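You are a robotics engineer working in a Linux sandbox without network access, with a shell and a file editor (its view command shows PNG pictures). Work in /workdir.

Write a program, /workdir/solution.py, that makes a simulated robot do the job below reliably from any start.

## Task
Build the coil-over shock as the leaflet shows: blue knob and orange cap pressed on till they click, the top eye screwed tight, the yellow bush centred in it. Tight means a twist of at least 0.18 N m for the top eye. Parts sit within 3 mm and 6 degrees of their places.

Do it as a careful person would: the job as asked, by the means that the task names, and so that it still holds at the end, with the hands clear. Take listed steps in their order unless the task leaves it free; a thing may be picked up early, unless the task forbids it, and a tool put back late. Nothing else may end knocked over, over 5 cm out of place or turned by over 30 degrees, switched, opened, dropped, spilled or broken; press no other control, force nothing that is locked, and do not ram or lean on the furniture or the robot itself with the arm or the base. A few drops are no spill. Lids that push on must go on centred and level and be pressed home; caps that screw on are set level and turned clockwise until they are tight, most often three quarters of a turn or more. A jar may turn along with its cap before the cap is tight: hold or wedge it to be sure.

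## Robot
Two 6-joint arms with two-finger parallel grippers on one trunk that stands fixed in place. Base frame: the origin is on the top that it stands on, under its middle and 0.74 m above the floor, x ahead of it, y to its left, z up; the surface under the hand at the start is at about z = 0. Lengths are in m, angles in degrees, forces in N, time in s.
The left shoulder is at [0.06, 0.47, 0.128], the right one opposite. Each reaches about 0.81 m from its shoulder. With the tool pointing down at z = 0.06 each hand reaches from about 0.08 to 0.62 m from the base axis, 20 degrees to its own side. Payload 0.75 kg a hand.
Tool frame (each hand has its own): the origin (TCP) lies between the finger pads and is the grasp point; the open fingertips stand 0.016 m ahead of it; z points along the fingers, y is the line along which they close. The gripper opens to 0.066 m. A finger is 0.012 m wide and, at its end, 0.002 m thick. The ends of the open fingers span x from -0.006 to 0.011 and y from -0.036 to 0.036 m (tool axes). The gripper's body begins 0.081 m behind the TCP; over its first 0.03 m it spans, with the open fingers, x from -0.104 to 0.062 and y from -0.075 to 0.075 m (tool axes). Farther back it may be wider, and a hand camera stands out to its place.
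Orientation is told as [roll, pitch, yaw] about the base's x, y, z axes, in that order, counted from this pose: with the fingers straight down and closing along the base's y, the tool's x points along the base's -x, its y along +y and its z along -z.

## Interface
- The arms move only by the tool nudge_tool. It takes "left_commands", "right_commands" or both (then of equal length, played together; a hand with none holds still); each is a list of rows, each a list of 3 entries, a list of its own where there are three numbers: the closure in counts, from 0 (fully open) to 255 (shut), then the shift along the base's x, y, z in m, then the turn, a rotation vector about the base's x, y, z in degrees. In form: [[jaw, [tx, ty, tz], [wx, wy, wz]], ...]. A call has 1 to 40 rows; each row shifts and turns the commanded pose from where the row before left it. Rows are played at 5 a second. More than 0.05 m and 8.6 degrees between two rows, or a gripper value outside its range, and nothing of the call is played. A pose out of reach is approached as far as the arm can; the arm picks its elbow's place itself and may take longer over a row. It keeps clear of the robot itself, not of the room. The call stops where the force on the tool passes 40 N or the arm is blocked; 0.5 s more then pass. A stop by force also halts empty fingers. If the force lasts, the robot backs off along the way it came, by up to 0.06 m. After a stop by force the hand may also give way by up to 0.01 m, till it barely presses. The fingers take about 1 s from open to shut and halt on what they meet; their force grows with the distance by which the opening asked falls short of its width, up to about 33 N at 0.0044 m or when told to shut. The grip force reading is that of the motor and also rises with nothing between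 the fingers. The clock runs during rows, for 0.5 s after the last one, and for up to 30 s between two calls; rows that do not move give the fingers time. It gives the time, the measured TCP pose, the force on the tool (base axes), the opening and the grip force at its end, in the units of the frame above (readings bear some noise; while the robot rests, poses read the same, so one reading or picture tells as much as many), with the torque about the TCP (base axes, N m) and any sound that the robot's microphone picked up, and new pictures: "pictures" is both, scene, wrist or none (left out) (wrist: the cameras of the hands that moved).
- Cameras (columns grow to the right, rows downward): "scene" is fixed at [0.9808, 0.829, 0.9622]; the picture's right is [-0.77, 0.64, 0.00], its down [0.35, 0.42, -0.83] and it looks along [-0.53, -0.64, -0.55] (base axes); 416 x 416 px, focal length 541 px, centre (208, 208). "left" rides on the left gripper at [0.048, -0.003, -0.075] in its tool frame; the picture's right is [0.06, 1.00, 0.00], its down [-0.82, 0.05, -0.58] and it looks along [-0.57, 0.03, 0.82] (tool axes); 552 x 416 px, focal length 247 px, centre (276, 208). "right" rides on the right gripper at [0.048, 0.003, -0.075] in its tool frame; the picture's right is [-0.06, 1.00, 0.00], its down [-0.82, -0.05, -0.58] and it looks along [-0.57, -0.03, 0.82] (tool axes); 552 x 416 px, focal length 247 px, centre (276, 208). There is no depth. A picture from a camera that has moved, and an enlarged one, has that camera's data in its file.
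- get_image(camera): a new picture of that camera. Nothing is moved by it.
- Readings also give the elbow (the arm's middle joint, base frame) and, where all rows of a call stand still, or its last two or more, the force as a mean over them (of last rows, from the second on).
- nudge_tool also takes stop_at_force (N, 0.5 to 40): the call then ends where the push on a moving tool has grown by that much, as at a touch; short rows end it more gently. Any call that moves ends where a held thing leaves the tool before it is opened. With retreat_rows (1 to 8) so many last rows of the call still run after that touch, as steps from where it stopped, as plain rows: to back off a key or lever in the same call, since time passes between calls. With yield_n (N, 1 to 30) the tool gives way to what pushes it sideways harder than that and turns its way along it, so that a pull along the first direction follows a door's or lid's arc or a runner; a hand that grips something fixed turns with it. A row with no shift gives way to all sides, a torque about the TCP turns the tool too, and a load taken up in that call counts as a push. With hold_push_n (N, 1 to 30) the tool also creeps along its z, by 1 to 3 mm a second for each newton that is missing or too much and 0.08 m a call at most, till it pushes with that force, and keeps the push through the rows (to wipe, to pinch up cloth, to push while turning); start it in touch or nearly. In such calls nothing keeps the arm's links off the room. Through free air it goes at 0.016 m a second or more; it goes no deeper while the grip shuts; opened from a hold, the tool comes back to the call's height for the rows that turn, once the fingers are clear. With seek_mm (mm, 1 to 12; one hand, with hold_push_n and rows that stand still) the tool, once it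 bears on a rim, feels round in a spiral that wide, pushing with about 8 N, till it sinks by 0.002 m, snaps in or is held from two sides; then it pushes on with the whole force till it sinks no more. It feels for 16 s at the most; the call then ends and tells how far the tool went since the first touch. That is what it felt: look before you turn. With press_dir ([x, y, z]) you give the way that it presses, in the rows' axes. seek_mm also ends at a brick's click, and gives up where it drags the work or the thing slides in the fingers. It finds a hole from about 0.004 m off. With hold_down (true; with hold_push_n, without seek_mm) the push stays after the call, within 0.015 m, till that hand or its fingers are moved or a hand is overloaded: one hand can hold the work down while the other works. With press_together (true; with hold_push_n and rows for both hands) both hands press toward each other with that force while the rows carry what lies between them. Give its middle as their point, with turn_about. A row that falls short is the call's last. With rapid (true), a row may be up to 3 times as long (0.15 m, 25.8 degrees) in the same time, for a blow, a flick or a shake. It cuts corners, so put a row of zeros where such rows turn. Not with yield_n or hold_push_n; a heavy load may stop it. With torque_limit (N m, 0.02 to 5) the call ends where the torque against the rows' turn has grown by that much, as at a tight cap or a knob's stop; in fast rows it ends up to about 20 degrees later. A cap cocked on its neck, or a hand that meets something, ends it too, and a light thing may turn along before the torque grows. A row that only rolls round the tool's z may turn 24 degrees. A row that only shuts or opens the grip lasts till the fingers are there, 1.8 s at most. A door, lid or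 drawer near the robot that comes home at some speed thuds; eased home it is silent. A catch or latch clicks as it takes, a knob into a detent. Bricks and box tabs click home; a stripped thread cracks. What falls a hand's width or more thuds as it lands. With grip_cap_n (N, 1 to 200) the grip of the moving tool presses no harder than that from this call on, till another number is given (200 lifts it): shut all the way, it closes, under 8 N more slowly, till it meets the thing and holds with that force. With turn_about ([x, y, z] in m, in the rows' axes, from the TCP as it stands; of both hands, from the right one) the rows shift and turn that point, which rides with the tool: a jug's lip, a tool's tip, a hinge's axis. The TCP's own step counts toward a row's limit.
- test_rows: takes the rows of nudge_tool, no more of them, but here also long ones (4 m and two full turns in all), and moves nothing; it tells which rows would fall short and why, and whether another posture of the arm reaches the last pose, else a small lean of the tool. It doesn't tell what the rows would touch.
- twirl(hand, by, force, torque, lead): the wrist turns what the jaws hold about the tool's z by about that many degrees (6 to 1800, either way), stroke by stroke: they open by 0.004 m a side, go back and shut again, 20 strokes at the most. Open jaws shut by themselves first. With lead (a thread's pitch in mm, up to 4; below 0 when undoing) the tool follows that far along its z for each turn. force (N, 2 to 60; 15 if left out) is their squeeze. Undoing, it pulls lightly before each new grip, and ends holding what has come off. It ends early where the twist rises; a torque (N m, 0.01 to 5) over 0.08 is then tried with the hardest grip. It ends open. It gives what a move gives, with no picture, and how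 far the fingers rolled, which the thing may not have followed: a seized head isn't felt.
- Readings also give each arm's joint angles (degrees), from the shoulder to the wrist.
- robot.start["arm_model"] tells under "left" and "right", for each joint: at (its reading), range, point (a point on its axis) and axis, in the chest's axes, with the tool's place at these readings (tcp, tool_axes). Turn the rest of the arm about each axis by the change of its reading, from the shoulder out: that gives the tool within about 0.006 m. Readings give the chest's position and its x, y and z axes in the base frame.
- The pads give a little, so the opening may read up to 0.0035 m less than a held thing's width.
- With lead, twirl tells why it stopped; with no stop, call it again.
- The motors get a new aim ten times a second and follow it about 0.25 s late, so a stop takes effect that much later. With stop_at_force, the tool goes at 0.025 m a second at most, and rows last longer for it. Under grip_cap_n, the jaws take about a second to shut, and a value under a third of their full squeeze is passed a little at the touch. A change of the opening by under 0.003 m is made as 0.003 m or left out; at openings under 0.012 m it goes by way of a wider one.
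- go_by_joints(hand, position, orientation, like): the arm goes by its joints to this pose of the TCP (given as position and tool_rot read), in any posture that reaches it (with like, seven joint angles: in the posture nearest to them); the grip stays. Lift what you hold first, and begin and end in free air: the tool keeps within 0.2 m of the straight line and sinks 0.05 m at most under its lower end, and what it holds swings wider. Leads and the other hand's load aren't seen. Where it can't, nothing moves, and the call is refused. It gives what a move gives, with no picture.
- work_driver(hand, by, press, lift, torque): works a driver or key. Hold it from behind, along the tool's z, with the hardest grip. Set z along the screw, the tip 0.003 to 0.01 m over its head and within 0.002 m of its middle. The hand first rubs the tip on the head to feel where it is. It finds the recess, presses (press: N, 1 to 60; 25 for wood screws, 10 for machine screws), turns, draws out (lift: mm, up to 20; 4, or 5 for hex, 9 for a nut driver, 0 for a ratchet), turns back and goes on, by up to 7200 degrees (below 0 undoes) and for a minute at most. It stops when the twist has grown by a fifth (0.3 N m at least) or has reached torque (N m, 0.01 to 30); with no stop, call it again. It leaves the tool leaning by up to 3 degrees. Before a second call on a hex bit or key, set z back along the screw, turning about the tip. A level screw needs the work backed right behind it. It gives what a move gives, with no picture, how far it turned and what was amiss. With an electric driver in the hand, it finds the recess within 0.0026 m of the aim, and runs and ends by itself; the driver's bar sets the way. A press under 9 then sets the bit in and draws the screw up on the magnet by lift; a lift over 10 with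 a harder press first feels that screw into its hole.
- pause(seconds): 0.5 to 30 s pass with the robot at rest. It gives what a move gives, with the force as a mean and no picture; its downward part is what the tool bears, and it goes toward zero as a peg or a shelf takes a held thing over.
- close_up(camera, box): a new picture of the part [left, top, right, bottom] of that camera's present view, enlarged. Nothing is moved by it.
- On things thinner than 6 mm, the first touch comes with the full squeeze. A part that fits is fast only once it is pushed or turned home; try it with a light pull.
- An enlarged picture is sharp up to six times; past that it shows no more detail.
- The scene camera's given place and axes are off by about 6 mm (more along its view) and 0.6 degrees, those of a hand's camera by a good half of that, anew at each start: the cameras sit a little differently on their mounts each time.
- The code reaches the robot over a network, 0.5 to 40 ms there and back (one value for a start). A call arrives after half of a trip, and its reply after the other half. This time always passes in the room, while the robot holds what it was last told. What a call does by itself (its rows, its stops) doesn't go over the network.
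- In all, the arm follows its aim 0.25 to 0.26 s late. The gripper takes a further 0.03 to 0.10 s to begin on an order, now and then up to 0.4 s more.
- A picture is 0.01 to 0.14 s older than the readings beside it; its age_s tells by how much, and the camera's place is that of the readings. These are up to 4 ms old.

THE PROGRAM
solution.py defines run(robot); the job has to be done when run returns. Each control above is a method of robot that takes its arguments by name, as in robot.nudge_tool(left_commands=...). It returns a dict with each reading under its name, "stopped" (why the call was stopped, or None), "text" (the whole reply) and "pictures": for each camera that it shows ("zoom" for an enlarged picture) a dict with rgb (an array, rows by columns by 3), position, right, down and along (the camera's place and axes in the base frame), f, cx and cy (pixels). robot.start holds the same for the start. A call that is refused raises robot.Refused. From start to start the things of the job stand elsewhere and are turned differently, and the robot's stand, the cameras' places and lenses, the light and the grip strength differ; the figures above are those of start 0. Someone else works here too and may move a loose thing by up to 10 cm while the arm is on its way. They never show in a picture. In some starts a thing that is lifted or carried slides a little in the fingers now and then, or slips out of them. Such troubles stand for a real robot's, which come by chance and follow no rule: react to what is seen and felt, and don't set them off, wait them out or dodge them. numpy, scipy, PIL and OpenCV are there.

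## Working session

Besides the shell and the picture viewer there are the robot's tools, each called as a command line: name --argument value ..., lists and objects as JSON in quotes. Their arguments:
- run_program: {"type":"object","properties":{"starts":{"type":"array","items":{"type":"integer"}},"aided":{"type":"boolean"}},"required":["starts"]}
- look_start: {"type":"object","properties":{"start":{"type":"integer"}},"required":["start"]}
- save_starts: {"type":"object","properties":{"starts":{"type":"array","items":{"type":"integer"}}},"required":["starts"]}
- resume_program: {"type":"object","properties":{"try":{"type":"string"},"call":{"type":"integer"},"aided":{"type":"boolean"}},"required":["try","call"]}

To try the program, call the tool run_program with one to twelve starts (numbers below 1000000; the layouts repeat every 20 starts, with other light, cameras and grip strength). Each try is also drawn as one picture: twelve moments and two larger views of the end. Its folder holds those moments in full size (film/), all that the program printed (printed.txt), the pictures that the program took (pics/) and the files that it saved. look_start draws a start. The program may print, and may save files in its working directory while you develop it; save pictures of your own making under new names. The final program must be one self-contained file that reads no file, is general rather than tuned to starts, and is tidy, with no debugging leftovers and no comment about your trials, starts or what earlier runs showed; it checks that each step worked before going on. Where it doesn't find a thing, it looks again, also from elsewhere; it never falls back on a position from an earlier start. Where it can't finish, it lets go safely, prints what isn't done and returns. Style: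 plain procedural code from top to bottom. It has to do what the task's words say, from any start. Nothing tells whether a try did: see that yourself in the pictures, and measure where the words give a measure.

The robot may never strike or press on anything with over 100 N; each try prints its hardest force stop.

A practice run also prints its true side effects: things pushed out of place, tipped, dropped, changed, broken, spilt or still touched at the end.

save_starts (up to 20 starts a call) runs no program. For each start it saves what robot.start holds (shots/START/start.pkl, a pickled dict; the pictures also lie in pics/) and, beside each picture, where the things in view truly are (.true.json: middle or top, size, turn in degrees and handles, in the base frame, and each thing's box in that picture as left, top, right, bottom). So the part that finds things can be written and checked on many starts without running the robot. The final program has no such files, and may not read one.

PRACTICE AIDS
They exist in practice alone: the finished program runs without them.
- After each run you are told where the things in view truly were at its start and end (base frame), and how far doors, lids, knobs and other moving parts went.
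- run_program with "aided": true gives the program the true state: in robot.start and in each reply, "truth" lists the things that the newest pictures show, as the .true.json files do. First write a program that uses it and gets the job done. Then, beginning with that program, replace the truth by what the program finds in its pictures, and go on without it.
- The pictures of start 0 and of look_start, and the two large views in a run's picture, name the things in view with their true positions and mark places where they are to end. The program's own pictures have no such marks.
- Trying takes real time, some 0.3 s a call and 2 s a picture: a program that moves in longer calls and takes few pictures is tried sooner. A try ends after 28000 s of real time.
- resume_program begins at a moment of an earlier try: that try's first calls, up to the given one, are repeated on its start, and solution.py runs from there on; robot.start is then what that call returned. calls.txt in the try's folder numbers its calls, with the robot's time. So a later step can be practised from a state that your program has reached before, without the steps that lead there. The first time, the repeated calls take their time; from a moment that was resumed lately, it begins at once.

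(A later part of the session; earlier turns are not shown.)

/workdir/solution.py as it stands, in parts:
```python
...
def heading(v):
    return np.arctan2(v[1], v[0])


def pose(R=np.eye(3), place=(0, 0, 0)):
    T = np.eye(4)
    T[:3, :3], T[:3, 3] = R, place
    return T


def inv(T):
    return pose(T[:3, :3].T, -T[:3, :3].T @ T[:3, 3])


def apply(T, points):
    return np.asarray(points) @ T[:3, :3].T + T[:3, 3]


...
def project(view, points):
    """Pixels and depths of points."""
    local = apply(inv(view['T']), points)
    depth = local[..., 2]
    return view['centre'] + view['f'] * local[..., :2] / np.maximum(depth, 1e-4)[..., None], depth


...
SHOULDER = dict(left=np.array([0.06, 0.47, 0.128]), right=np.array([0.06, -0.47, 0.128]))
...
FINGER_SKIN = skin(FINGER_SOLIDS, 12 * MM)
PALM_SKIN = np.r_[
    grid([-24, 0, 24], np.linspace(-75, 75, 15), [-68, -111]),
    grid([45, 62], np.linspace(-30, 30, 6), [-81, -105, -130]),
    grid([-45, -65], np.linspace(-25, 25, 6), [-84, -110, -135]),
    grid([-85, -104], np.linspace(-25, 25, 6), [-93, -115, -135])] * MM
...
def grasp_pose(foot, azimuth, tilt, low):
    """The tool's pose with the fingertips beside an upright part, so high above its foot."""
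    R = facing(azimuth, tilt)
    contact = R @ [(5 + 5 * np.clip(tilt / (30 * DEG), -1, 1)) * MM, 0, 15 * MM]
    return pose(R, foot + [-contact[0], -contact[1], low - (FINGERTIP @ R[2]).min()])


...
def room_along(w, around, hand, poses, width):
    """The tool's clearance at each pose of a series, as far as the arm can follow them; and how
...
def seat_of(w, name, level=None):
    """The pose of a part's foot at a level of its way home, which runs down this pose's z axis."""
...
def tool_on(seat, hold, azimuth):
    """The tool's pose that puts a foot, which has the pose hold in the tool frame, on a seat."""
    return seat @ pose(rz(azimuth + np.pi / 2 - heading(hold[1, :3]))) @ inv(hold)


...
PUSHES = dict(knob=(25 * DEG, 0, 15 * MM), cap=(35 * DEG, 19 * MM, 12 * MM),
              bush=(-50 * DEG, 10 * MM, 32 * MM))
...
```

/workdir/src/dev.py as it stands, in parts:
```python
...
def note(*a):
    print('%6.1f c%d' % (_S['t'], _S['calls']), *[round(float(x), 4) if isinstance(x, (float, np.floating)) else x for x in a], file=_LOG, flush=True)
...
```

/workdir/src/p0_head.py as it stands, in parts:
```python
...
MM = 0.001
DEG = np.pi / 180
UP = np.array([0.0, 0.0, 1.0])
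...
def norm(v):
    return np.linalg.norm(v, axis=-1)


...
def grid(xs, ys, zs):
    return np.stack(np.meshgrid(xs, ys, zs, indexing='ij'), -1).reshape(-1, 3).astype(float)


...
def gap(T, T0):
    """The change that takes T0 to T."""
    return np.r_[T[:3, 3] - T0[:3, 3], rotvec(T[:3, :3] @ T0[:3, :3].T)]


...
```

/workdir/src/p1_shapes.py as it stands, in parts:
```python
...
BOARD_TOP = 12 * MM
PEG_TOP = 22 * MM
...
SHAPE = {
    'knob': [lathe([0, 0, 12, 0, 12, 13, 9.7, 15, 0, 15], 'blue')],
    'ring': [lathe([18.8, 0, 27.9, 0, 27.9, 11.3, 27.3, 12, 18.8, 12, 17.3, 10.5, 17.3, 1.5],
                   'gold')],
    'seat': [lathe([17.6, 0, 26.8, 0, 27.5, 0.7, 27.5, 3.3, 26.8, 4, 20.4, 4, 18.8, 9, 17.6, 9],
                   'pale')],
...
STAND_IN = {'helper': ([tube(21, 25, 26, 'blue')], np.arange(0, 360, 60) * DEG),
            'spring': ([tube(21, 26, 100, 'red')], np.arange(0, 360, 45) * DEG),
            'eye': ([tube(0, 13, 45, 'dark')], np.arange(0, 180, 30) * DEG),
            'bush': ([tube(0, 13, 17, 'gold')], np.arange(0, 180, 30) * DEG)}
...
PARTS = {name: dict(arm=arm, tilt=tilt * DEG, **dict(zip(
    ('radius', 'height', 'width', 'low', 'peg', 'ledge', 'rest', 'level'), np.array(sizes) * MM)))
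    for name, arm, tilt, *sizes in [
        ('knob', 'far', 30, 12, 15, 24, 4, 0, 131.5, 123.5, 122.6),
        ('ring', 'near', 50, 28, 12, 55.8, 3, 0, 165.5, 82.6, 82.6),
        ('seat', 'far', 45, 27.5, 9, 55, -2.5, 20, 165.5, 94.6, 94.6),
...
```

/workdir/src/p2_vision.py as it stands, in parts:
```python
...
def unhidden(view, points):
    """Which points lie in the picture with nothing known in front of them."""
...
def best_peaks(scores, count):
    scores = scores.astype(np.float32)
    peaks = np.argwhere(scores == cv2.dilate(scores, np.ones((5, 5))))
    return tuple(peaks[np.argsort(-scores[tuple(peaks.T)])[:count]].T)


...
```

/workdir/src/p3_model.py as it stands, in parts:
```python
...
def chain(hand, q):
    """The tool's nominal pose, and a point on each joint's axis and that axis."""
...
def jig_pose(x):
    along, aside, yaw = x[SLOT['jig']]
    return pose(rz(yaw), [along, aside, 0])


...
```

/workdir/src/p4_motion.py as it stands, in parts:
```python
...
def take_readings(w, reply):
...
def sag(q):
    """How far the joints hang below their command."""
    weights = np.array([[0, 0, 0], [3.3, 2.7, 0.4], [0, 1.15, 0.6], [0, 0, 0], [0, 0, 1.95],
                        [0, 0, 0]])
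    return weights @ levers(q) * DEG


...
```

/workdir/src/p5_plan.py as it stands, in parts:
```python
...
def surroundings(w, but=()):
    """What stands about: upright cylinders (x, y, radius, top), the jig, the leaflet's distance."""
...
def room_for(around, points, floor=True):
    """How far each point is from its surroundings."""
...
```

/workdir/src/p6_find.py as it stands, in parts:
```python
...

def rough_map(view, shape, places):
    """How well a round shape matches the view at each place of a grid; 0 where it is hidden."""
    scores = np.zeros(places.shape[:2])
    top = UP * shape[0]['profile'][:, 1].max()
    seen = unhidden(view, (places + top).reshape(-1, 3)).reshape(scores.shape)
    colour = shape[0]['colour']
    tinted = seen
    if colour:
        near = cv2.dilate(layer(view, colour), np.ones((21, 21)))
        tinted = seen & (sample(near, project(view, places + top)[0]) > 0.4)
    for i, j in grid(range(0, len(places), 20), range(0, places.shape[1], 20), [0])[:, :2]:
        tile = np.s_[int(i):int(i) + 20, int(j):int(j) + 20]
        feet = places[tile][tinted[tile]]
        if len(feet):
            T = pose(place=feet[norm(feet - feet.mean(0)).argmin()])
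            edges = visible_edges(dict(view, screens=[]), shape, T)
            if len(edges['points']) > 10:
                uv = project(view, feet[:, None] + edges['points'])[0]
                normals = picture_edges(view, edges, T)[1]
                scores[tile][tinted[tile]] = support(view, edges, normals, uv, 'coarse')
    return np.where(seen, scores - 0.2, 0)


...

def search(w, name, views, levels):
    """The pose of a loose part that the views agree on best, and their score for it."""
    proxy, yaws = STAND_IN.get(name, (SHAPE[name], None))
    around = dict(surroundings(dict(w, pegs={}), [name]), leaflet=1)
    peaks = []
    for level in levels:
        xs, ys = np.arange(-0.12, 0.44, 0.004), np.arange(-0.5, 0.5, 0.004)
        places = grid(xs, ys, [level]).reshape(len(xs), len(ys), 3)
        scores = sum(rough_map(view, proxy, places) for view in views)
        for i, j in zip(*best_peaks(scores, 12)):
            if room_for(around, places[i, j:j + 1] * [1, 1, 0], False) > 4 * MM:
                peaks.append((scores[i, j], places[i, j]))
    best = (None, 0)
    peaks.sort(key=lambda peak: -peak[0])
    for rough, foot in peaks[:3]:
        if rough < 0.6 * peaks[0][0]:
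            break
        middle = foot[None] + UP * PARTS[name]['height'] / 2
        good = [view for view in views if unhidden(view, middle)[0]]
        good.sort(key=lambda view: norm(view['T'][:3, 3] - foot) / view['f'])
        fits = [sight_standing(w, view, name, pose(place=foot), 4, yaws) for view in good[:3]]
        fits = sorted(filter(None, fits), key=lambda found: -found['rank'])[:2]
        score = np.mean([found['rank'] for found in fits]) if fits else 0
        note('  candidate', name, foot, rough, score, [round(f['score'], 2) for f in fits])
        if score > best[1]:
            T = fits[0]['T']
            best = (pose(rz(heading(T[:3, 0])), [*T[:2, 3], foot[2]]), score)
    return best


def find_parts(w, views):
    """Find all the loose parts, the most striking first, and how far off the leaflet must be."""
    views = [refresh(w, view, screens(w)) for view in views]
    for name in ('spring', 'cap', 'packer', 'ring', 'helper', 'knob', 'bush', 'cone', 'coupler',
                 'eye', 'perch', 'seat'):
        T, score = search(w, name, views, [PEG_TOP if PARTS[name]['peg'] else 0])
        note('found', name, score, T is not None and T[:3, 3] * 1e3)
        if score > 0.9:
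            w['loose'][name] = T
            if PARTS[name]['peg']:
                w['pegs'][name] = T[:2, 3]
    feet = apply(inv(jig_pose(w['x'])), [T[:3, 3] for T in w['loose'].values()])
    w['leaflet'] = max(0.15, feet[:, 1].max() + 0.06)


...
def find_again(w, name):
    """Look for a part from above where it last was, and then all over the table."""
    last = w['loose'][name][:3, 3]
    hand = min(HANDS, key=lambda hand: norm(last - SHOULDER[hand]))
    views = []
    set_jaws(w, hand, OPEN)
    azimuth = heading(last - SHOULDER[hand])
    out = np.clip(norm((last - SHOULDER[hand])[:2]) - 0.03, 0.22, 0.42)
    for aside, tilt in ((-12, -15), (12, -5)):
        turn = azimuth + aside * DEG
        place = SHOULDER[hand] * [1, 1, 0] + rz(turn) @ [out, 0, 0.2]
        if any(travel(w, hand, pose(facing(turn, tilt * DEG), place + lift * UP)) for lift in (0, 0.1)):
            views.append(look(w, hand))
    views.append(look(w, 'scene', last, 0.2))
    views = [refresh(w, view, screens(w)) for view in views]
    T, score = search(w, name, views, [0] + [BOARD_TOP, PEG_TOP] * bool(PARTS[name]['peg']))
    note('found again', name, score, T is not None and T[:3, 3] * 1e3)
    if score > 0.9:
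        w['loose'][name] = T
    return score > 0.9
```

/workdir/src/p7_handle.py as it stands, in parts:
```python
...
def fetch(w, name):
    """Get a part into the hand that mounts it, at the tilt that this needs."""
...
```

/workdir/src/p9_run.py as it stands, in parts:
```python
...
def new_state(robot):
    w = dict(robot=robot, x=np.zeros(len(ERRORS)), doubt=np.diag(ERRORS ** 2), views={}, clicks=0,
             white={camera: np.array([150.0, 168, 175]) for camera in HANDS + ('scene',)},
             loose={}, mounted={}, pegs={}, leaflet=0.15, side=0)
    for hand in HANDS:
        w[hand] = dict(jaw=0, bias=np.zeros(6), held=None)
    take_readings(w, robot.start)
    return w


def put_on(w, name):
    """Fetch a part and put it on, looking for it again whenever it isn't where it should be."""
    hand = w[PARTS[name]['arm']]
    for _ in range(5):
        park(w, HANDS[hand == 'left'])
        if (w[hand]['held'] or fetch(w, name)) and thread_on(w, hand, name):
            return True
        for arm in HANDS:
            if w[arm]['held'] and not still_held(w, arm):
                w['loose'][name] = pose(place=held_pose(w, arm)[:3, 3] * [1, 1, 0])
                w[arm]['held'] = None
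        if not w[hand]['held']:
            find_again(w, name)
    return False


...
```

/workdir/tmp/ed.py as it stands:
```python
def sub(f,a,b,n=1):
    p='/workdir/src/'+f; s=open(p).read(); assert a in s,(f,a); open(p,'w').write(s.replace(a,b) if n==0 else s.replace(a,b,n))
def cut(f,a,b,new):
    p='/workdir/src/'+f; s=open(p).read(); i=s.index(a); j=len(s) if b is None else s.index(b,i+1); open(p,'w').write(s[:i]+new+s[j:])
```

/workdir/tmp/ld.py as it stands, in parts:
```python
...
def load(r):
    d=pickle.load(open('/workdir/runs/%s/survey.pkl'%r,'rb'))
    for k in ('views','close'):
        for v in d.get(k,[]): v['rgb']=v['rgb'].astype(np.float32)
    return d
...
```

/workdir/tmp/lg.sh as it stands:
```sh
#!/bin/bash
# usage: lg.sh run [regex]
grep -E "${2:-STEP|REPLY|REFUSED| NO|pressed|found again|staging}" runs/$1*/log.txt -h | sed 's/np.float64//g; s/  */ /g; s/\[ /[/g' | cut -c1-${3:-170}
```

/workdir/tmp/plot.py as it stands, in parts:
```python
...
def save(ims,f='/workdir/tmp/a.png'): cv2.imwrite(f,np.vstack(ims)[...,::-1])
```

View /workdir/runs/027_start10/film.png

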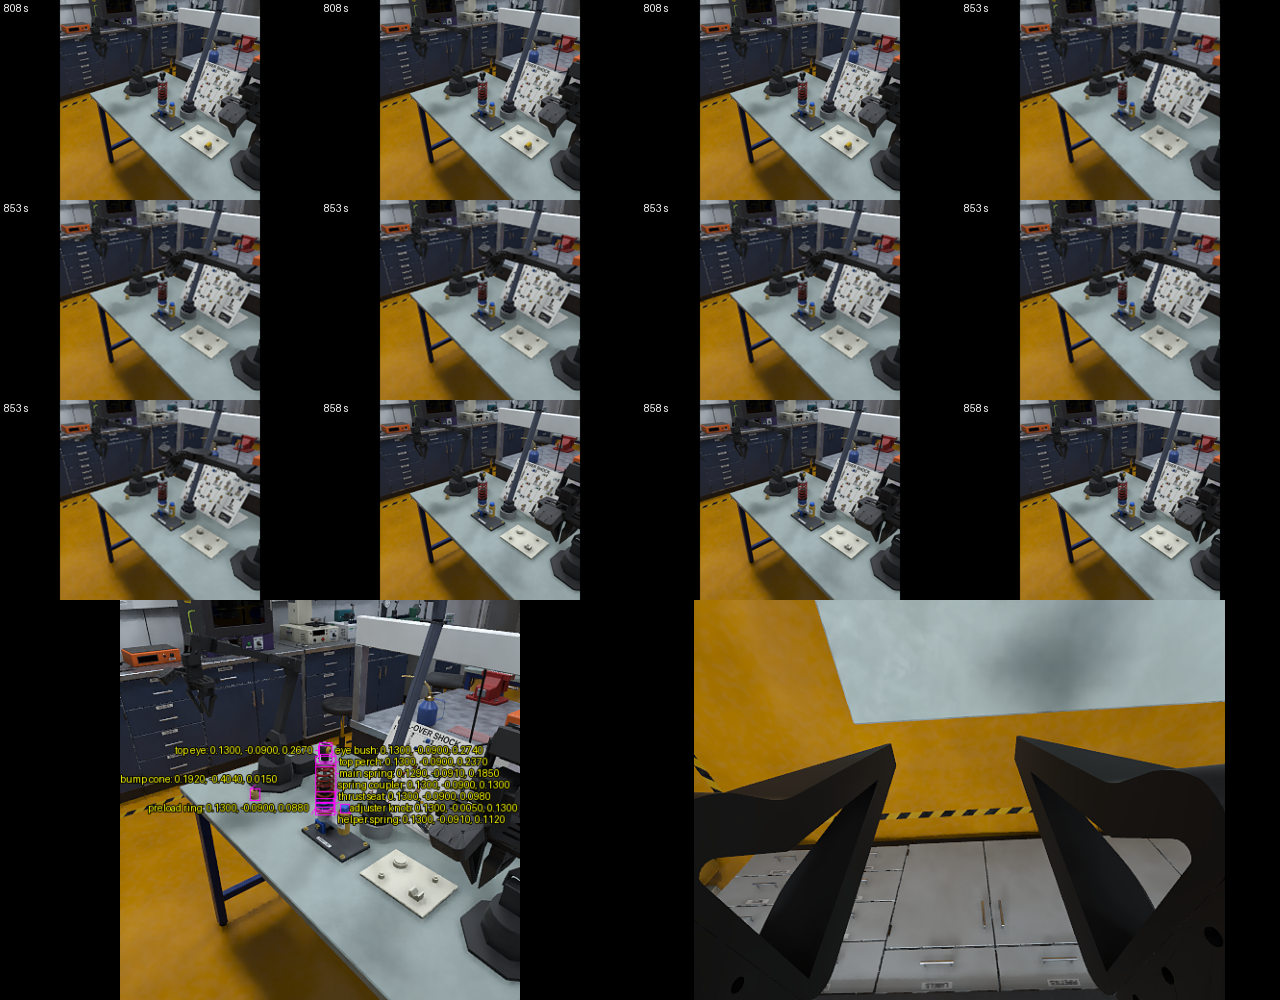

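```bash
cd /workdir && python3 - <<'E'
exec(open('tmp/ed.py').read())
cut('p6_find.py','def search(w, name, views, levels):','    best = (None, 0)','''def footings(w, name, places):
    """The levels on which a part may stand, each with the places where that is so."""
    anywhere = np.ones(places.shape[:2], bool)
    if not w['surveyed']:
        return [(PEG_TOP if PARTS[name]['peg'] else 0, anywhere)]
    pegs = np.reshape(list(w['pegs'].values()), (-1, 2))
    apart = norm(places[:, :, None, :2] - pegs).min(2, initial=1)
    found = [(0, apart > 0.03), (BOARD_TOP, (apart > 0.015) & (apart < 0.07))]
    if PARTS[name]['peg']:
        own = w['pegs'].get(name)
        found.append((PEG_TOP, anywhere if own is None else norm(places[..., :2] - own) < 0.012))
    return found


def search(w, name, views):
    """The pose of a loose part that the views agree on best, and their score for it."""
    proxy, yaws = STAND_IN.get(name, (SHAPE[name], None))
    around = dict(surroundings(dict(w, pegs={}), [name]), leaflet=1)
    xs, ys = np.arange(-0.12, 0.44, 0.004), np.arange(-0.5, 0.5, 0.004)
    table = grid(xs, ys, [0]).reshape(len(xs), len(ys), 3)
    peaks = []
    for level, possible in footings(w, name, table):
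        places = table + level * UP
        scores = sum(rough_map(view, proxy, places, possible) for view in views)
        for i, j in zip(*best_peaks(scores, 12)):
            if scores[i, j] > 0 and room_for(around, table[i, j:j + 1], False) > 4 * MM:
                peaks.append((scores[i, j], places[i, j]))
''')
sub('p6_find.py','def rough_map(view, shape, places):','def rough_map(view, shape, places, possible):')
sub('p6_find.py',"seen = unhidden(view, (places + top).reshape(-1, 3)).reshape(scores.shape)","seen = possible & unhidden(view, (places + top).reshape(-1, 3)).reshape(scores.shape)")
sub('p6_find.py',"score = np.mean([found['rank'] for found in fits]) if fits else 0","score = np.mean([found['rank'] for found in fits]) if fits else 0\n        score -= 0.3 * (1 - rough / peaks[0][0])")
sub('p6_find.py',"search(w, name, views, [PEG_TOP if PARTS[name]['peg'] else 0])","search(w, name, views)")
sub('p6_find.py',"search(w, name, views, [0] + [BOARD_TOP, PEG_TOP] * bool(PARTS[name]['peg']))","search(w, name, views)")
sub('p6_find.py',"    w['leaflet'] = max(0.15, feet[:, 1].max() + 0.06)\n","    w['leaflet'], w['surveyed'] = max(0.15, feet[:, 1].max() + 0.06), True\n")
sub('p9_run.py',"leaflet=0.15, side=0)","leaflet=0.15, side=0, surveyed=False)")
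sub('p6_find.py',"    last = w['loose'][name][:3, 3]\n","    last = w['loose'].get(name, jig_pose(w['x']))[:3, 3]\n")
sub('p9_run.py',"if (w[hand]['held'] or fetch(w, name)) and","if (w[hand]['held'] or name in w['loose'] and fetch(w, name)) and")
E
python3 build.py; rm resume.txt; free -m; nproc
```

```text
1873 lines; long: 
               total        used        free      shared  buff/cache   available
Mem:            3984         327        3605          13         273        3657
Swap:              0           0           0
2
```

run_program --starts '[0,1,2,4]'

```text
start 0: the program ran to its end; ended at 358 s after 295 calls; force stops 0; side effects: none; picture: runs/028_start0/film.png
truly, at the start (base frame, m): preload ring middle [0.315, -0.33, 0.006], turned 99.0 degrees; thrust seat middle [0.014, 0.165, 0.027], turned 87.0 degrees; helper spring middle [0.149, -0.219, 0.014], turned 95.0 degrees; spring coupler middle [0.198, 0.22, 0.009], turned 73.0 degrees; travel packer middle [0.09, 0.16, 0.025], turned 87.0 degrees; bump cone middle [0.222, -0.31, 0.015], turned 108.0 degrees; main spring middle [0.016, -0.194, 0.051], turned 52.0 degrees; top perch middle [0.148, -0.304, 0.007], turned 74.0 degrees; eye bush middle [0.084, 0.261, 0.032], turned 87.0 degrees; body cap middle [0.258, 0.045, 0.006], turned 125.0 degrees; top eye middle [0.004, 0.265, 0.046], turned 87.0 degrees; adjuster knob middle [0.317, -0.226, 0.008], turned 107.0 degrees
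truly, at the end (base frame, m): preload ring middle [0.13, -0.09, 0.088], turned 7.0 degrees; thrust seat middle [0.13, -0.09, 0.099], turned -120.0 degrees; helper spring middle [0.13, -0.09, 0.112], turned -38.0 degrees; spring coupler middle [0.13, -0.09, 0.13], turned -166.0 degrees; travel packer middle [0.09, 0.16, 0.025], turned 87.0 degrees; bump cone middle [0.222, -0.31, 0.015], turned 108.0 degrees; main spring middle [0.016, -0.194, 0.051], turned 52.0 degrees; top perch middle [0.148, -0.304, 0.007], turned 74.0 degrees; eye bush middle [0.084, 0.261, 0.032], turned 87.0 degrees; body cap middle [0.13, -0.09, 0.173], turned 107.0 degrees; top eye middle [0.004, 0.265, 0.046], turned 87.0 degrees; adjuster knob middle [0.13, -0.005, 0.13], turned 140.0 degrees; leaflet middle [-0.16, 0.029, 0.133], turned 91.0 degrees; spring board middle [0.047, 0.213, 0.014], turned 87.0 degrees
Not done: cap

start 1: the program ran to its end; ended at 390 s after 318 calls; force stops 0; side effects: none; picture: runs/028_start1/film.png
truly, at the start (base frame, m): preload ring middle [0.023, 0.236, 0.006], turned -74.0 degrees; thrust seat middle [0.288, -0.255, 0.027], turned -94.0 degrees; helper spring middle [0.103, 0.076, 0.014], turned -70.0 degrees; spring coupler middle [0.036, -0.335, 0.009], turned -103.0 degrees; travel packer middle [0.213, -0.249, 0.025], turned -94.0 degrees; bump cone middle [0.177, 0.298, 0.015], turned -101.0 degrees; main spring middle [0.278, 0.146, 0.051], turned -129.0 degrees; top perch middle [0.161, 0.201, 0.007], turned -119.0 degrees; eye bush middle [0.216, -0.349, 0.032], turned -94.0 degrees; body cap middle [0.131, -0.217, 0.006], turned -110.0 degrees; top eye middle [0.296, -0.356, 0.046], turned -94.0 degrees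; adjuster knob middle [0.022, 0.154, 0.008], turned -61.0 degrees; spring board middle [0.255, -0.302, 0.014], turned -94.0 degrees; leaflet middle [0.484, -0.042, 0.133], turned -85.0 degrees
truly, at the end (base frame, m): preload ring middle [0.17, -0.01, 0.088], turned -151.0 degrees; thrust seat middle [0.17, -0.01, 0.099], turned 69.0 degrees; helper spring middle [0.17, -0.009, 0.112], turned -65.0 degrees; spring coupler middle [0.17, -0.01, 0.13], turned 97.0 degrees; travel packer middle [0.213, -0.249, 0.025], turned -94.0 degrees; bump cone middle [0.177, 0.298, 0.015], turned -101.0 degrees; main spring middle [0.278, 0.146, 0.051], turned -129.0 degrees; top perch middle [0.161, 0.201, 0.007], turned -119.0 degrees; eye bush middle [0.216, -0.349, 0.032], turned -94.0 degrees; body cap middle [0.17, -0.01, 0.173], turned -8.0 degrees; adjuster knob middle [0.17, -0.095, 0.13], turned -116.0 degrees; leaflet middle [0.484, -0.042, 0.133], turned -85.0 degrees; spring board middle [0.255, -0.302, 0.014], turned -94.0 degrees
Not done: cap

start 2: the program ran to its end; ended at 218 s after 184 calls; force stops 0; side effects: none; picture: runs/028_start2/film.png
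truly, at the start (base frame, m): preload ring middle [-0.009, 0.332, 0.006], turned -72.0 degrees; thrust seat middle [0.198, -0.168, 0.027], turned -81.0 degrees; helper spring middle [0.126, 0.14, 0.014], turned -111.0 degrees; spring coupler middle [0.012, -0.301, 0.009], turned -82.0 degrees; travel packer middle [0.123, -0.18, 0.025], turned -81.0 degrees; bump cone middle [0.093, 0.33, 0.015], turned -99.0 degrees; main spring middle [0.189, 0.242, 0.051], turned -104.0 degrees; top perch middle [0.091, 0.251, 0.007], turned -77.0 degrees; eye bush middle [0.15, -0.277, 0.032], turned -81.0 degrees; body cap middle [0.024, -0.162, 0.006], turned -75.0 degrees; top eye middle [0.229, -0.264, 0.046], turned -81.0 degrees; adjuster knob middle [0.027, 0.104, 0.008], turned -110.0 degrees; leaflet middle [0.416, 0.033, 0.133], turned -97.0 degrees; spring board middle [0.176, -0.222, 0.014], turned -81.0 degrees
truly, at the end (base frame, m): preload ring middle [-0.009, 0.332, 0.006], turned -72.0 degrees; thrust seat middle [0.198, -0.168, 0.027], turned -81.0 degrees; helper spring middle [0.126, 0.14, 0.014], turned -111.0 degrees; spring coupler middle [0.012, -0.301, 0.009], turned -82.0 degrees; travel packer middle [0.123, -0.18, 0.025], turned -81.0 degrees; bump cone middle [0.093, 0.33, 0.015], turned -99.0 degrees; main spring middle [0.189, 0.242, 0.051], turned -104.0 degrees; top perch middle [0.091, 0.251, 0.007], turned -77.0 degrees; eye bush middle [0.15, -0.277, 0.032], turned -81.0 degrees; body cap middle [0.024, -0.162, 0.006], turned -75.0 degrees; top eye middle [0.229, -0.264, 0.046], turned -81.0 degrees; adjuster knob middle [0.12, -0.045, 0.13], turned 95.0 degrees; spring board middle [0.176, -0.222, 0.014], turned -81.0 degrees
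Not done: ring

start 4: the program ran to its end; ended at 379 s after 321 calls; force stops 0; side effects: none; picture: runs/028_start4/film.png
truly, at the start (base frame, m): preload ring middle [0.227, -0.385, 0.006], turned 98.0 degrees; thrust seat middle [0.009, 0.203, 0.027], turned 73.0 degrees; helper spring middle [0.173, -0.185, 0.014], turned 112.0 degrees; spring coupler middle [0.213, 0.246, 0.009], turned 111.0 degrees; travel packer middle [0.082, 0.181, 0.025], turned 73.0 degrees; bump cone middle [0.273, -0.315, 0.015], turned 122.0 degrees; main spring middle [-0.005, -0.226, 0.051], turned 78.0 degrees; top perch middle [0.114, -0.311, 0.007], turned 75.0 degrees; eye bush middle [0.101, 0.28, 0.032], turned 73.0 degrees; body cap middle [0.232, 0.145, 0.006], turned 76.0 degrees; top eye middle [0.024, 0.303, 0.046], turned 73.0 degrees; adjuster knob middle [0.327, -0.184, 0.008], turned 56.0 degrees
truly, at the end (base frame, m): preload ring middle [0.13, -0.09, 0.088], turned 53.0 degrees; thrust seat middle [0.13, -0.09, 0.099], turned -159.0 degrees; helper spring middle [0.13, -0.09, 0.112], turned 25.0 degrees; spring coupler middle [0.13, -0.09, 0.13], turned -133.0 degrees; travel packer middle [0.082, 0.181, 0.025], turned 73.0 degrees; bump cone middle [0.273, -0.315, 0.015], turned 122.0 degrees; main spring middle [-0.005, -0.226, 0.051], turned 78.0 degrees; top perch middle [0.114, -0.311, 0.007], turned 75.0 degrees; eye bush middle [0.101, 0.28, 0.032], turned 73.0 degrees; body cap middle [0.13, -0.09, 0.173], turned 56.0 degrees; top eye middle [0.024, 0.303, 0.046], turned 73.0 degrees; adjuster knob middle [0.13, -0.005, 0.13], turned 65.0 degrees; leaflet middle [-0.179, -0.07, 0.133], turned 93.0 degrees; spring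 board middle [0.053, 0.242, 0.014], turned 73.0 degrees
Not done: cap
```

```bash
cd /workdir; sed -n '/STEP oncap/,$p' runs/028_start0/log.txt | sed 's/np.float64//g; s/  */ /g; s/\[ /[/g' | cut -c1-170 | head -50; echo; sed -n '/STEP ring/,$p' runs/028_start2/log.txt | sed 's/np.float64//g; s/  */ /g; s/\[ /[/g' | cut -c1-170 | head -30
```

```text
 357.7 c295 ======== STEP oncap
 357.7 c295 push plan cap None
 357.7 c295 push plan cap None
 357.7 c295 push plan cap None
 357.7 c295 FAILED cap

 148.6 c117 ======== STEP ring
 148.6 c117 travel right [0.3 -0.47 0.32] (2, array([-0.72, -19.99, 92.49, 2.01, 107.93, 1.5 ]))
 152.0 c119 plan ring {'hand': 'left', 'azimuth': (-0.10978774298444494), 'tilt': 0.8726646259971648, 'low': (0.003), 'ease': (0.3363337844878259)}
 154.2 c120 travel left [-0.04 0.34 0.05] (4, array([-155.32, 6.96, 135.2 , 21.25, 82.88, -162.39]))
 158.8 c123 REFUSED it found no way there; nothing moved
 160.3 c124 travel left [-0.08 0.3 0.2 ] (3, array([-128.86, -16.15, 113.84, -1.92, 95.95, -1.77]))
 164.2 c128 travel left [0.01 0.26 0.2 ] (1, array([-105.16, -23.23, 118.61, -1.77, 88.1 , -2.05]))
 165.5 c131 candidate ring [-0.02 0.33 0. ] 2.3648 1.4875 [(0.71), (0.78)]
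 165.5 c131 candidate ring [-0.01 0.32 0. ] 2.1162 1.4401 [(0.71), (0.78)]
 165.5 c131 found again ring 1.4875 [-13.17 327.41 0. ]
 165.5 c131 plan ring {'hand': 'left', 'azimuth': (-0.12505662739721268), 'tilt': 0.8726646259971648, 'low': (0.003), 'ease': (0.7401668555051911)}
 168.0 c132 travel left [-0.05 0.33 0.05] (4, array([-155.43, 7.62, 134.2 , 21.8 , 83. , -161.8 ]))
 171.8 c135 REFUSED it found no way there; nothing moved
 173.4 c136 travel left [-0.08 0.3 0.2 ] (3, array([-129.73, -16.14, 113.83, -1.92, 95.95, -1.76]))
 177.2 c140 travel left [0. 0.26 0.2 ] (1, array([-106.03, -23.21, 118.6 , -1.77, 88.09, -2.04]))
 178.5 c143 candidate ring [-0.02 0.33 0. ] 2.3733 1.49 [(0.72), (0.78)]
 178.5 c143 candidate ring [-0.01 0.32 0. ] 2.1141 1.4448 [(0.72), (0.78)]
 178.5 c143 found again ring 1.49 [-13.57 327.29 0. ]
 178.5 c143 plan ring {'hand': 'left', 'azimuth': (-0.12692318705713346), 'tilt': 0.8726646259971648, 'low': (0.003), 'ease': (0.7617515055691491)}
 181.1 c144 travel left [-0.05 0.33 0.05] (4, array([-155.5 , 7.65, 134.15, 21.82, 83.01, -161.77]))
 184.9 c147 REFUSED it found no way there; nothing moved
 186.5 c148 travel left [-0.08 0.3 0.2 ] (3, array([-129.83, -16.14, 113.83, -1.92, 95.95, -1.76]))
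 190.3 c152 travel left [0. 0.26 0.2 ] (1, array([-106.13, -23.21, 118.6 , -1.77, 88.09, -2.04]))
 191.6 c155 candidate ring [-0.02 0.33 0. ] 2.3458 1.4904 [(0.72), (0.78)]
 191.6 c155 candidate ring [-0.01 0.32 0. ] 2.1752 1.4543 [(0.71), (0.78)]
 191.6 c155 found again ring 1.4904 [-13.1 327.17 0. ]
 191.6 c155 plan ring {'hand': 'left', 'azimuth': (-0.12400896690846475), 'tilt': 0.8726646259971648, 'low': (0.003), 'ease': (0.7372415187203687)}
 194.2 c156 travel left [-0.05 0.33 0.05] (4, array([-155.34, 7.64, 134.17, 21.81, 83.01, -161.78]))
 198.0 c159 REFUSED it found no way there; nothing moved
 199.6 c160 travel left [-0.08 0.3 0.2 ] (3, array([-129.67, -16.14, 113.83, -1.92, 95.95, -1.76]))
```

```bash
cd /workdir && grep -n "def press" -A32 old/src_ctx3/p8*.py | head -70; grep -h REFUSED -B3 runs/0[0-2][0-7]*/log.txt | cut -c1-170 | head; ls runs/028_start2/*.pkl; sed -n 118,126p runs/028_start2/calls.txt | cut -c1-250
```

```text
old/src_ctx3/p8a_mount.py:55:def press(w, hand, direction, forces):
old/src_ctx3/p8a_mount.py-56-    """Push harder and harder till something clicks."""
old/src_ctx3/p8a_mount.py-57-    clicks, q = w['clicks'], w[hand]['q']
old/src_ctx3/p8a_mount.py-58-    for force in forces:
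old/src_ctx3/p8a_mount.py-59-        follow(w, hand, 3 * [q], np.r_[force * direction, 0, 0, 0])
old/src_ctx3/p8a_mount.py-60-        note('pressed', force, tool(w, hand)[:3, 3] * 1e3, w[hand]['force'])
old/src_ctx3/p8a_mount.py-61-        if w['clicks'] > clicks:
old/src_ctx3/p8a_mount.py-62-            break
old/src_ctx3/p8a_mount.py-63-    follow(w, hand, 3 * [w[hand]['q']])
old/src_ctx3/p8a_mount.py-64-    return w['clicks'] > clicks
old/src_ctx3/p8a_mount.py-65-
old/src_ctx3/p8a_mount.py-66-
old/src_ctx3/p8a_mount.py:67:def press_home(w, hand, name):
old/src_ctx3/p8a_mount.py-68-    """Press on the top of the knob, or on the cap either side of the rod, till it clicks."""
old/src_ctx3/p8a_mount.py-69-    top = place_of(w, name) + UP * PARTS[name]['height']
old/src_ctx3/p8a_mount.py-70-    azimuth = heading(top - SHOULDER[hand])
old/src_ctx3/p8a_mount.py-71-    tilt, width = (10 * DEG, 0.002) if name == 'knob' else (35 * DEG, 0.019)
old/src_ctx3/p8a_mount.py-72-    set_jaws(w, hand, width)
old/src_ctx3/p8a_mount.py-73-    touch = grasp_pose(top, azimuth, tilt, 0)
old/src_ctx3/p8a_mount.py-74-    if not travel(w, hand, backed(touch, 0.03, 0.01)):
old/src_ctx3/p8a_mount.py-75-        return False
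old/src_ctx3/p8a_mount.py-76-    settle(w, hand, backed(touch, 0, 0.008))
old/src_ctx3/p8a_mount.py-77-    slide(w, hand, touch, 0.002)
old/src_ctx3/p8a_mount.py-78-    clicked = press(w, hand, -UP, (8, 14, 20, 26, 32))
old/src_ctx3/p8a_mount.py-79-    slide(w, hand, backed(touch, 0, 0.008))
old/src_ctx3/p8a_mount.py-80-    slide(w, hand, backed(touch, 0.04, 0.01))
old/src_ctx3/p8a_mount.py-81-    return clicked
old/src_ctx3/p8a_mount.py-82-
old/src_ctx3/p8a_mount.py-83-
old/src_ctx3/p8a_mount.py-84-def thread_on(w, name):
old/src_ctx3/p8a_mount.py-85-    """Lower the held part over the post or the stem to its place, and leave it there."""
old/src_ctx3/p8a_mount.py-86-    part = PARTS[name]
old/src_ctx3/p8a_mount.py-87-    hand = w[part['arm']]
old/src_ctx3/p8a_mount.py-88-    top = STEM_TOP if name == 'knob' else ROD_TIP
old/src_ctx3/p8a_mount.py-89-    plan = w[hand]['plan']
old/src_ctx3/p8a_mount.py-90-    note_step(w, 'held' + name)
old/src_ctx3/p8a_mount.py-91-    azimuth, end = plan_descent(w, hand, name, top + 0.02, plan['tilt'], plan['low'])
old/src_ctx3/p8a_mount.py-92-    note('descent', name, azimuth, end)
old/src_ctx3/p8a_mount.py-93-    if azimuth is None or not travel(w, hand, carry_pose(w, hand, place_of(w, name, top + 0.02), azimuth)):
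old/src_ctx3/p8a_mount.py-94-        return False
old/src_ctx3/p8a_mount.py-95-    if not observe(w, hand):
old/src_ctx3/p8a_mount.py-96-        return False
old/src_ctx3/p8a_mount.py-97-    for ledge in LEDGES[name]:
old/src_ctx3/p8a_mount.py-98-        if not pass_ledge(w, hand, ledge, azimuth):
old/src_ctx3/p8a_mount.py-99-            return False
 123.6 c120   see#72 right held ring OK sc0.77 rk1.32 su1.9 n347 [-1.67 -1.02 -0.56 -0.59 -0.64  0.  ]
 123.6 c120 descent ring 1.3801 0.0826
 123.6 c120 travel right [ 0.13 -0.1   0.3 ] (7, array([ 80.99, -24.45, 114.12,  -3.4 ,  40.99,  -1.55]))
 127.9 c123 REFUSED it found no way there; nothing moved
runs/028_start2/state_heldknob_79.pkl
runs/028_start2/state_knob_31.pkl
runs/028_start2/state_onknob_101.pkl
runs/028_start2/state_ring_117.pkl
118 150.4 s go_by_joints
119 152.0 s go_by_joints
120 154.2 s nudge_tool
121 155.8 s go_by_joints
122 157.3 s go_by_joints
123 158.8 s go_by_joints
124 160.3 s nudge_tool
125 161.7 s go_by_joints
126 162.9 s go_by_joints
```

```bash
cd /workdir && grep -n "^c12[123] " runs/028_start2/raw.txt | cut -c1-420; cat > exp.py <<'E'
r = w['robot']
hand='left'
take_readings(w, r.start)
q0 = w[hand]['q'].copy(); note('q0', q0/DEG)
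def probe(q):
    rows=[]; cur=q0-sag(q0)
    path=np.linspace(cur,q,8)
    for a,b in zip(path,path[1:]):
        st=gap(chain(hand,b)[0],chain(hand,a)[0]); rows.append([0,st[:3].tolist(),(st[3:]/DEG).tolist()])
    try: t=r.test_rows(left_commands=rows)['text']
    except r.Refused as e: t='REF '+str(e)
    note(q/DEG, chain(hand,q)[0][:3,3], t.replace('\n',' | ')[:500])
g=np.array([-155.32,6.96,135.2,21.25,82.88,-162.39])*DEG
probe(g-sag(g))
for d in ([20,0,0,0,0,0],[0,0,-10,0,0,0],[0,0,0,0,-15,0],[0,0,0,0,0,40],[0,-10,0,0,0,0]):
    probe(g-sag(g)+np.array(d)*DEG)
E
echo "/workdir/runs/028_start2/state_ring_117.pkl /workdir/exp.py" > resume.txt
```

```text
121:c121 go_by_joints time_s: 155.8 | left_position: [0.2634, 0.325, 0.2453] | left_tool_rot: [8.6, 4.5, 2.9] | left_ft_force: [0.2, -0.1, 3.3] | left_ft_torque: [0.06, 0.25, -0.01] | left_width: 0.0661 | left_gripper_force: 0.1 | left_joint angles: [38.3, -14.8, 0.0, 103.1, -3.5, 100.7, 40.4] | left_elbow: [0.045, 0.482, 0.4331] | right_position: [0.3006, -0.4659, 0.3174] | right_tool_rot: [1.8, 1.4, -1.4] | right_f
122:c122 go_by_joints time_s: 157.3 | left_position: [0.1432, 0.2459, 0.1677] | left_tool_rot: [21.8, -5.6, 1.8] | left_ft_force: [0.0, -1.4, 3.8] | left_ft_torque: [0.21, 0.13, 0.04] | left_width: 0.0661 | left_gripper_force: 0.1 | left_joint angles: [77.3, -8.0, 0.0, 113.7, -9.2, 94.9, 81.0] | left_elbow: [0.0639, 0.453, 0.4331] | right_position: [0.3003, -0.4659, 0.3176] | right_tool_rot: [1.8, 1.3, -1.4] | right_
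123:c123 go_by_joints time_s: 158.8 | left_position: [0.0168, 0.2649, 0.1013] | left_tool_rot: [22.7, -27.9, -4.9] | left_ft_force: [-0.8, -0.2, 4.2] | left_ft_torque: [0.22, -0.07, 0.06] | left_width: 0.0661 | left_gripper_force: 0.0 | left_joint angles: [116.3, -0.8, 0.0, 124.0, -15.1, 89.1, 121.7] | left_elbow: [0.0348, 0.42, 0.429] | right_position: [0.3003, -0.4659, 0.3179] | right_tool_rot: [1.8, 1.3, -1.5] | r
```

resume_program --try "028_start2" --call 123

```text
start 2: the program ran to its end; ended at 159 s after 6 calls; force stops 0; side effects: none; picture: runs/029_start2/film.png
truly, at the start (base frame, m): preload ring middle [-0.009, 0.332, 0.006], turned -72.0 degrees; thrust seat middle [0.198, -0.168, 0.027], turned -81.0 degrees; helper spring middle [0.126, 0.14, 0.014], turned -111.0 degrees; spring coupler middle [0.012, -0.301, 0.009], turned -82.0 degrees; travel packer middle [0.123, -0.18, 0.025], turned -81.0 degrees; bump cone middle [0.093, 0.33, 0.015], turned -99.0 degrees; main spring middle [0.189, 0.242, 0.051], turned -104.0 degrees; top perch middle [0.091, 0.251, 0.007], turned -77.0 degrees; eye bush middle [0.15, -0.277, 0.032], turned -81.0 degrees; body cap middle [0.024, -0.162, 0.006], turned -75.0 degrees; top eye middle [0.229, -0.264, 0.046], turned -81.0 degrees; adjuster knob middle [0.027, 0.104, 0.008], turned -110.0 degrees; leaflet middle [0.416, 0.033, 0.133], turned -97.0 degrees; spring board middle [0.176, -0.222, 0.014], turned -81.0 degrees
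truly, at the end (base frame, m): preload ring middle [-0.009, 0.332, 0.006], turned -72.0 degrees; thrust seat middle [0.198, -0.168, 0.027], turned -81.0 degrees; helper spring middle [0.126, 0.14, 0.014], turned -111.0 degrees; spring coupler middle [0.012, -0.301, 0.009], turned -82.0 degrees; travel packer middle [0.123, -0.18, 0.025], turned -81.0 degrees; bump cone middle [0.093, 0.33, 0.015], turned -99.0 degrees; main spring middle [0.189, 0.242, 0.051], turned -104.0 degrees; top perch middle [0.091, 0.251, 0.007], turned -77.0 degrees; eye bush middle [0.15, -0.277, 0.032], turned -81.0 degrees; body cap middle [0.024, -0.162, 0.006], turned -75.0 degrees; top eye middle [0.229, -0.264, 0.046], turned -81.0 degrees; adjuster knob middle [0.12, -0.045, 0.13], turned 95.0 degrees; spring board middle [0.176, -0.222, 0.014], turned -81.0 degrees; leaflet middle [0.416, 0.033, 0.133], turned -97.0 degrees
```

```bash
cd /workdir && tmp/lg.sh 029 . 700
```

```text
 148.6 c117 q0 [-116.28 -0.82 124.09 15.1 89.17 -121.7 ]
 148.6 c117 [-155.32 6.2 135.07 21.25 83.13 -162.39] [-0.05 0.34 0.05] left hand would fall short: row 7 (row 7: the arm would meet the robot's body; short by 0.013 m and 5.0 degrees; no clear posture reaches the last pose from here; it does with the tool turned by [8.0, 10.0, 8.0] degrees about the base axes)
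 148.6 c117 [-135.32 6.2 135.07 21.25 83.13 -162.39] [0. 0.31 0.05] every row is in reach
 148.6 c117 [-155.32 6.2 125.07 21.25 83.13 -162.39] [-0.1 0.32 0.07] every row is in reach
 148.6 c117 [-155.32 6.2 135.07 21.25 68.13 -162.39] [-0.09 0.33 0.02] left hand would fall short: row 7 (row 7: the arm would meet the robot's body; short by 0.013 m and 2.0 degrees; no clear posture reaches the last pose from here; it does with the tool turned by [10.0, 10.0, 5.0] degrees about the base axes)
 148.6 c117 [-155.32 6.2 135.07 21.25 83.13 -122.39] [-0.05 0.34 0.05] every row is in reach
 148.6 c117 [-155.32 -3.8 135.07 21.25 83.13 -162.39] [-0.06 0.34 0.08] every row is in reach
```

```bash
cd /workdir && cat > tmp/t14.py <<'E'
import sys; sys.path.insert(0,'/workdir')
from solution import *
import json,glob
from PIL import Image
f=sorted(glob.glob('runs/028_start2/pics/*_left.json'))
print(len(f),[x.split('/')[-1] for x in f][-6:])
def ld(j):
    c=json.load(open(j)); rgb=np.array(Image.open(j[:-5]+'.png').convert('RGB'))
    return dict(T=pose(np.c_[c['right'],c['down'],c['along']],c['position']),f=c['f'],centre=np.array([c['cx'],c['cy']])-.5,rgb=rgb)
out=[]
for j in (f[-2],sorted(glob.glob('runs/028_start2/pics/*_scene.json'))[0]):
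    v=ld(j); im=cv2.resize(v['rgb'],None,fx=1.5,fy=1.5,interpolation=cv2.INTER_CUBIC)
    for sy in (0.47,-0.47):
      for z,col in ((0.0,(255,0,0)),(0.05,(0,255,0))):
        P=grid(np.arange(-0.2,0.11,0.05)+0.06,sy+np.array([-0.1,-0.05,0.05,0.1]),[z])
        uv,d=project(v,P)
        for p,dd in zip(uv,d):
            if dd>0.02 and abs(p).max()<3000: cv2.circle(im,tuple((p*1.5).astype(int).tolist()),2,col,-1)
    out.append(im)
Image.fromarray(np.hstack(out)).save('tmp/m.png')
E
python3 tmp/t14.py
```

```text
21 ['178_left.json', '181_left.json', '193_left.json', '195_left.json', '207_left.json', '209_left.json']
```

View /workdir/tmp/m.png

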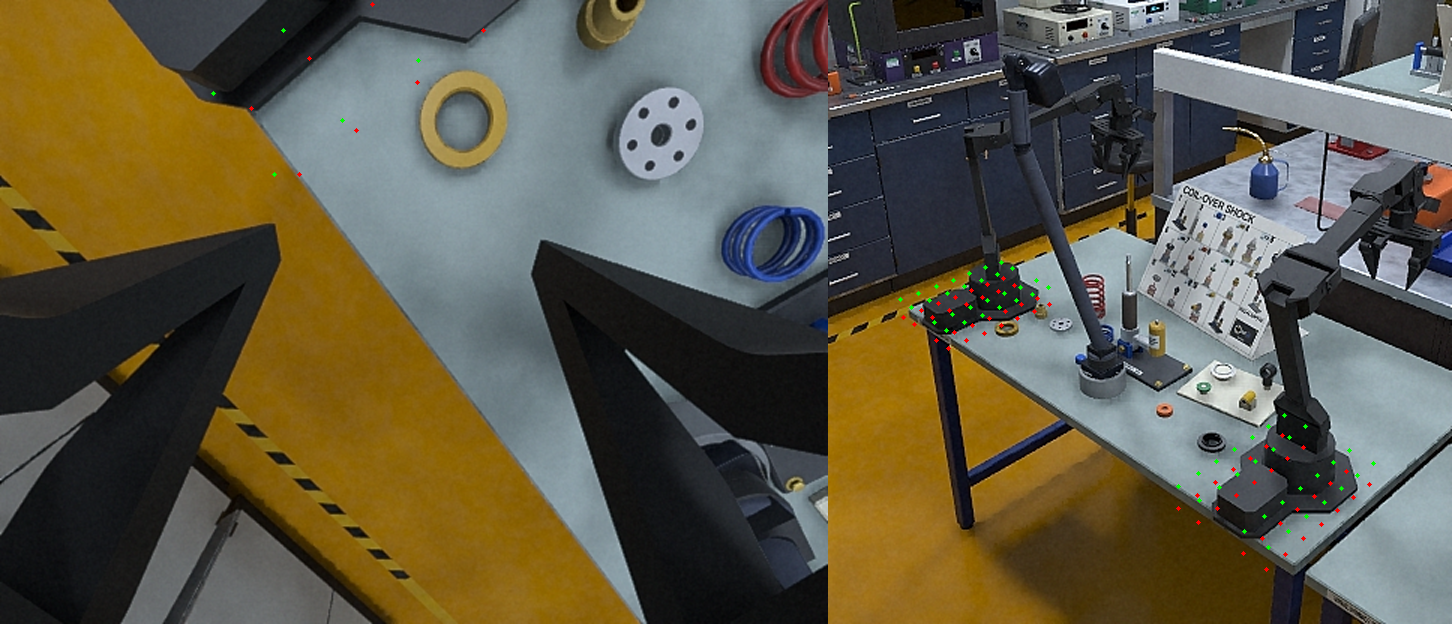

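```bash
cd /workdir && cat > tmp/t15.py <<'E'
import sys; sys.path.insert(0,'/workdir')
from solution import *
import pickle
w,s=pickle.load(open('runs/028_start2/state_ring_117.pkl','rb'))
Q=np.array([[-155.32,6.2,135.07,21.25,83.13,-162.39],[-135.32,6.2,135.07,21.25,83.13,-162.39],[-155.32,6.2,125.07,21.25,83.13,-162.39],[-155.32,6.2,135.07,21.25,68.13,-162.39],[-155.32,6.2,135.07,21.25,83.13,-122.39],[-155.32,-3.8,135.07,21.25,83.13,-162.39]])*DEG
for q in Q:
    T=chain('left',q)[0]; finger=FINGER_SKIN+[0,0.033,0]; P=apply(T,np.r_[finger,finger*[1,-1,1],PALM_SKIN])
    box=np.linalg.norm(np.maximum(abs(P-[-0.04,0.47,0])-[0.1,0.055,0.079],0),axis=1); k=box.argmin()
    print(box[k],P[k],apply(inv(T),P[k])*1e3)
w,s=pickle.load(open(__import__('glob').glob('runs/028_start0/state_oncap*')[0],'rb'))
hand=w['far']; tilt,width,length=PUSHES['cap']; hold=inv(grasp_pose(length*UP,0,tilt,0)); around=surroundings(w,['cap'])
radial = heading(apply(inv(seat_of(w, 'cap')), SHOULDER[hand])) + np.pi
for az in (-30,0,30):
  print(room_along(w,around,hand,[tool_on(seat_of(w,'cap',l),hold,radial+az*DEG) for l in (0.19,0.18,0.17,0.1654)],width)[0]*1e3)
E
python3 tmp/t15.py
```

```text
0.00021368992580791946 [-0.11  0.42  0.08] [ 24.  75. -68.]
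0.04688436032468993 [-0.07  0.37  0.1 ] [  0.  75. -68.]
0.028686930318612035 [-0.14  0.39  0.08] [ 20.  67. -46.]
0.0018284733830226593 [-0.13  0.41  0.06] [ 24.  75. -68.]
0.00742445675683489 [-0.12  0.41  0.08] [ 62.  30. -81.]
0.012978045137566372 [-0.1   0.41  0.09] [ 29.  67. -46.]
[3.25 3.25 3.25 3.25]
[3.25 3.25 3.25 3.25]
[3.25 3.25 3.25 3.25]
```

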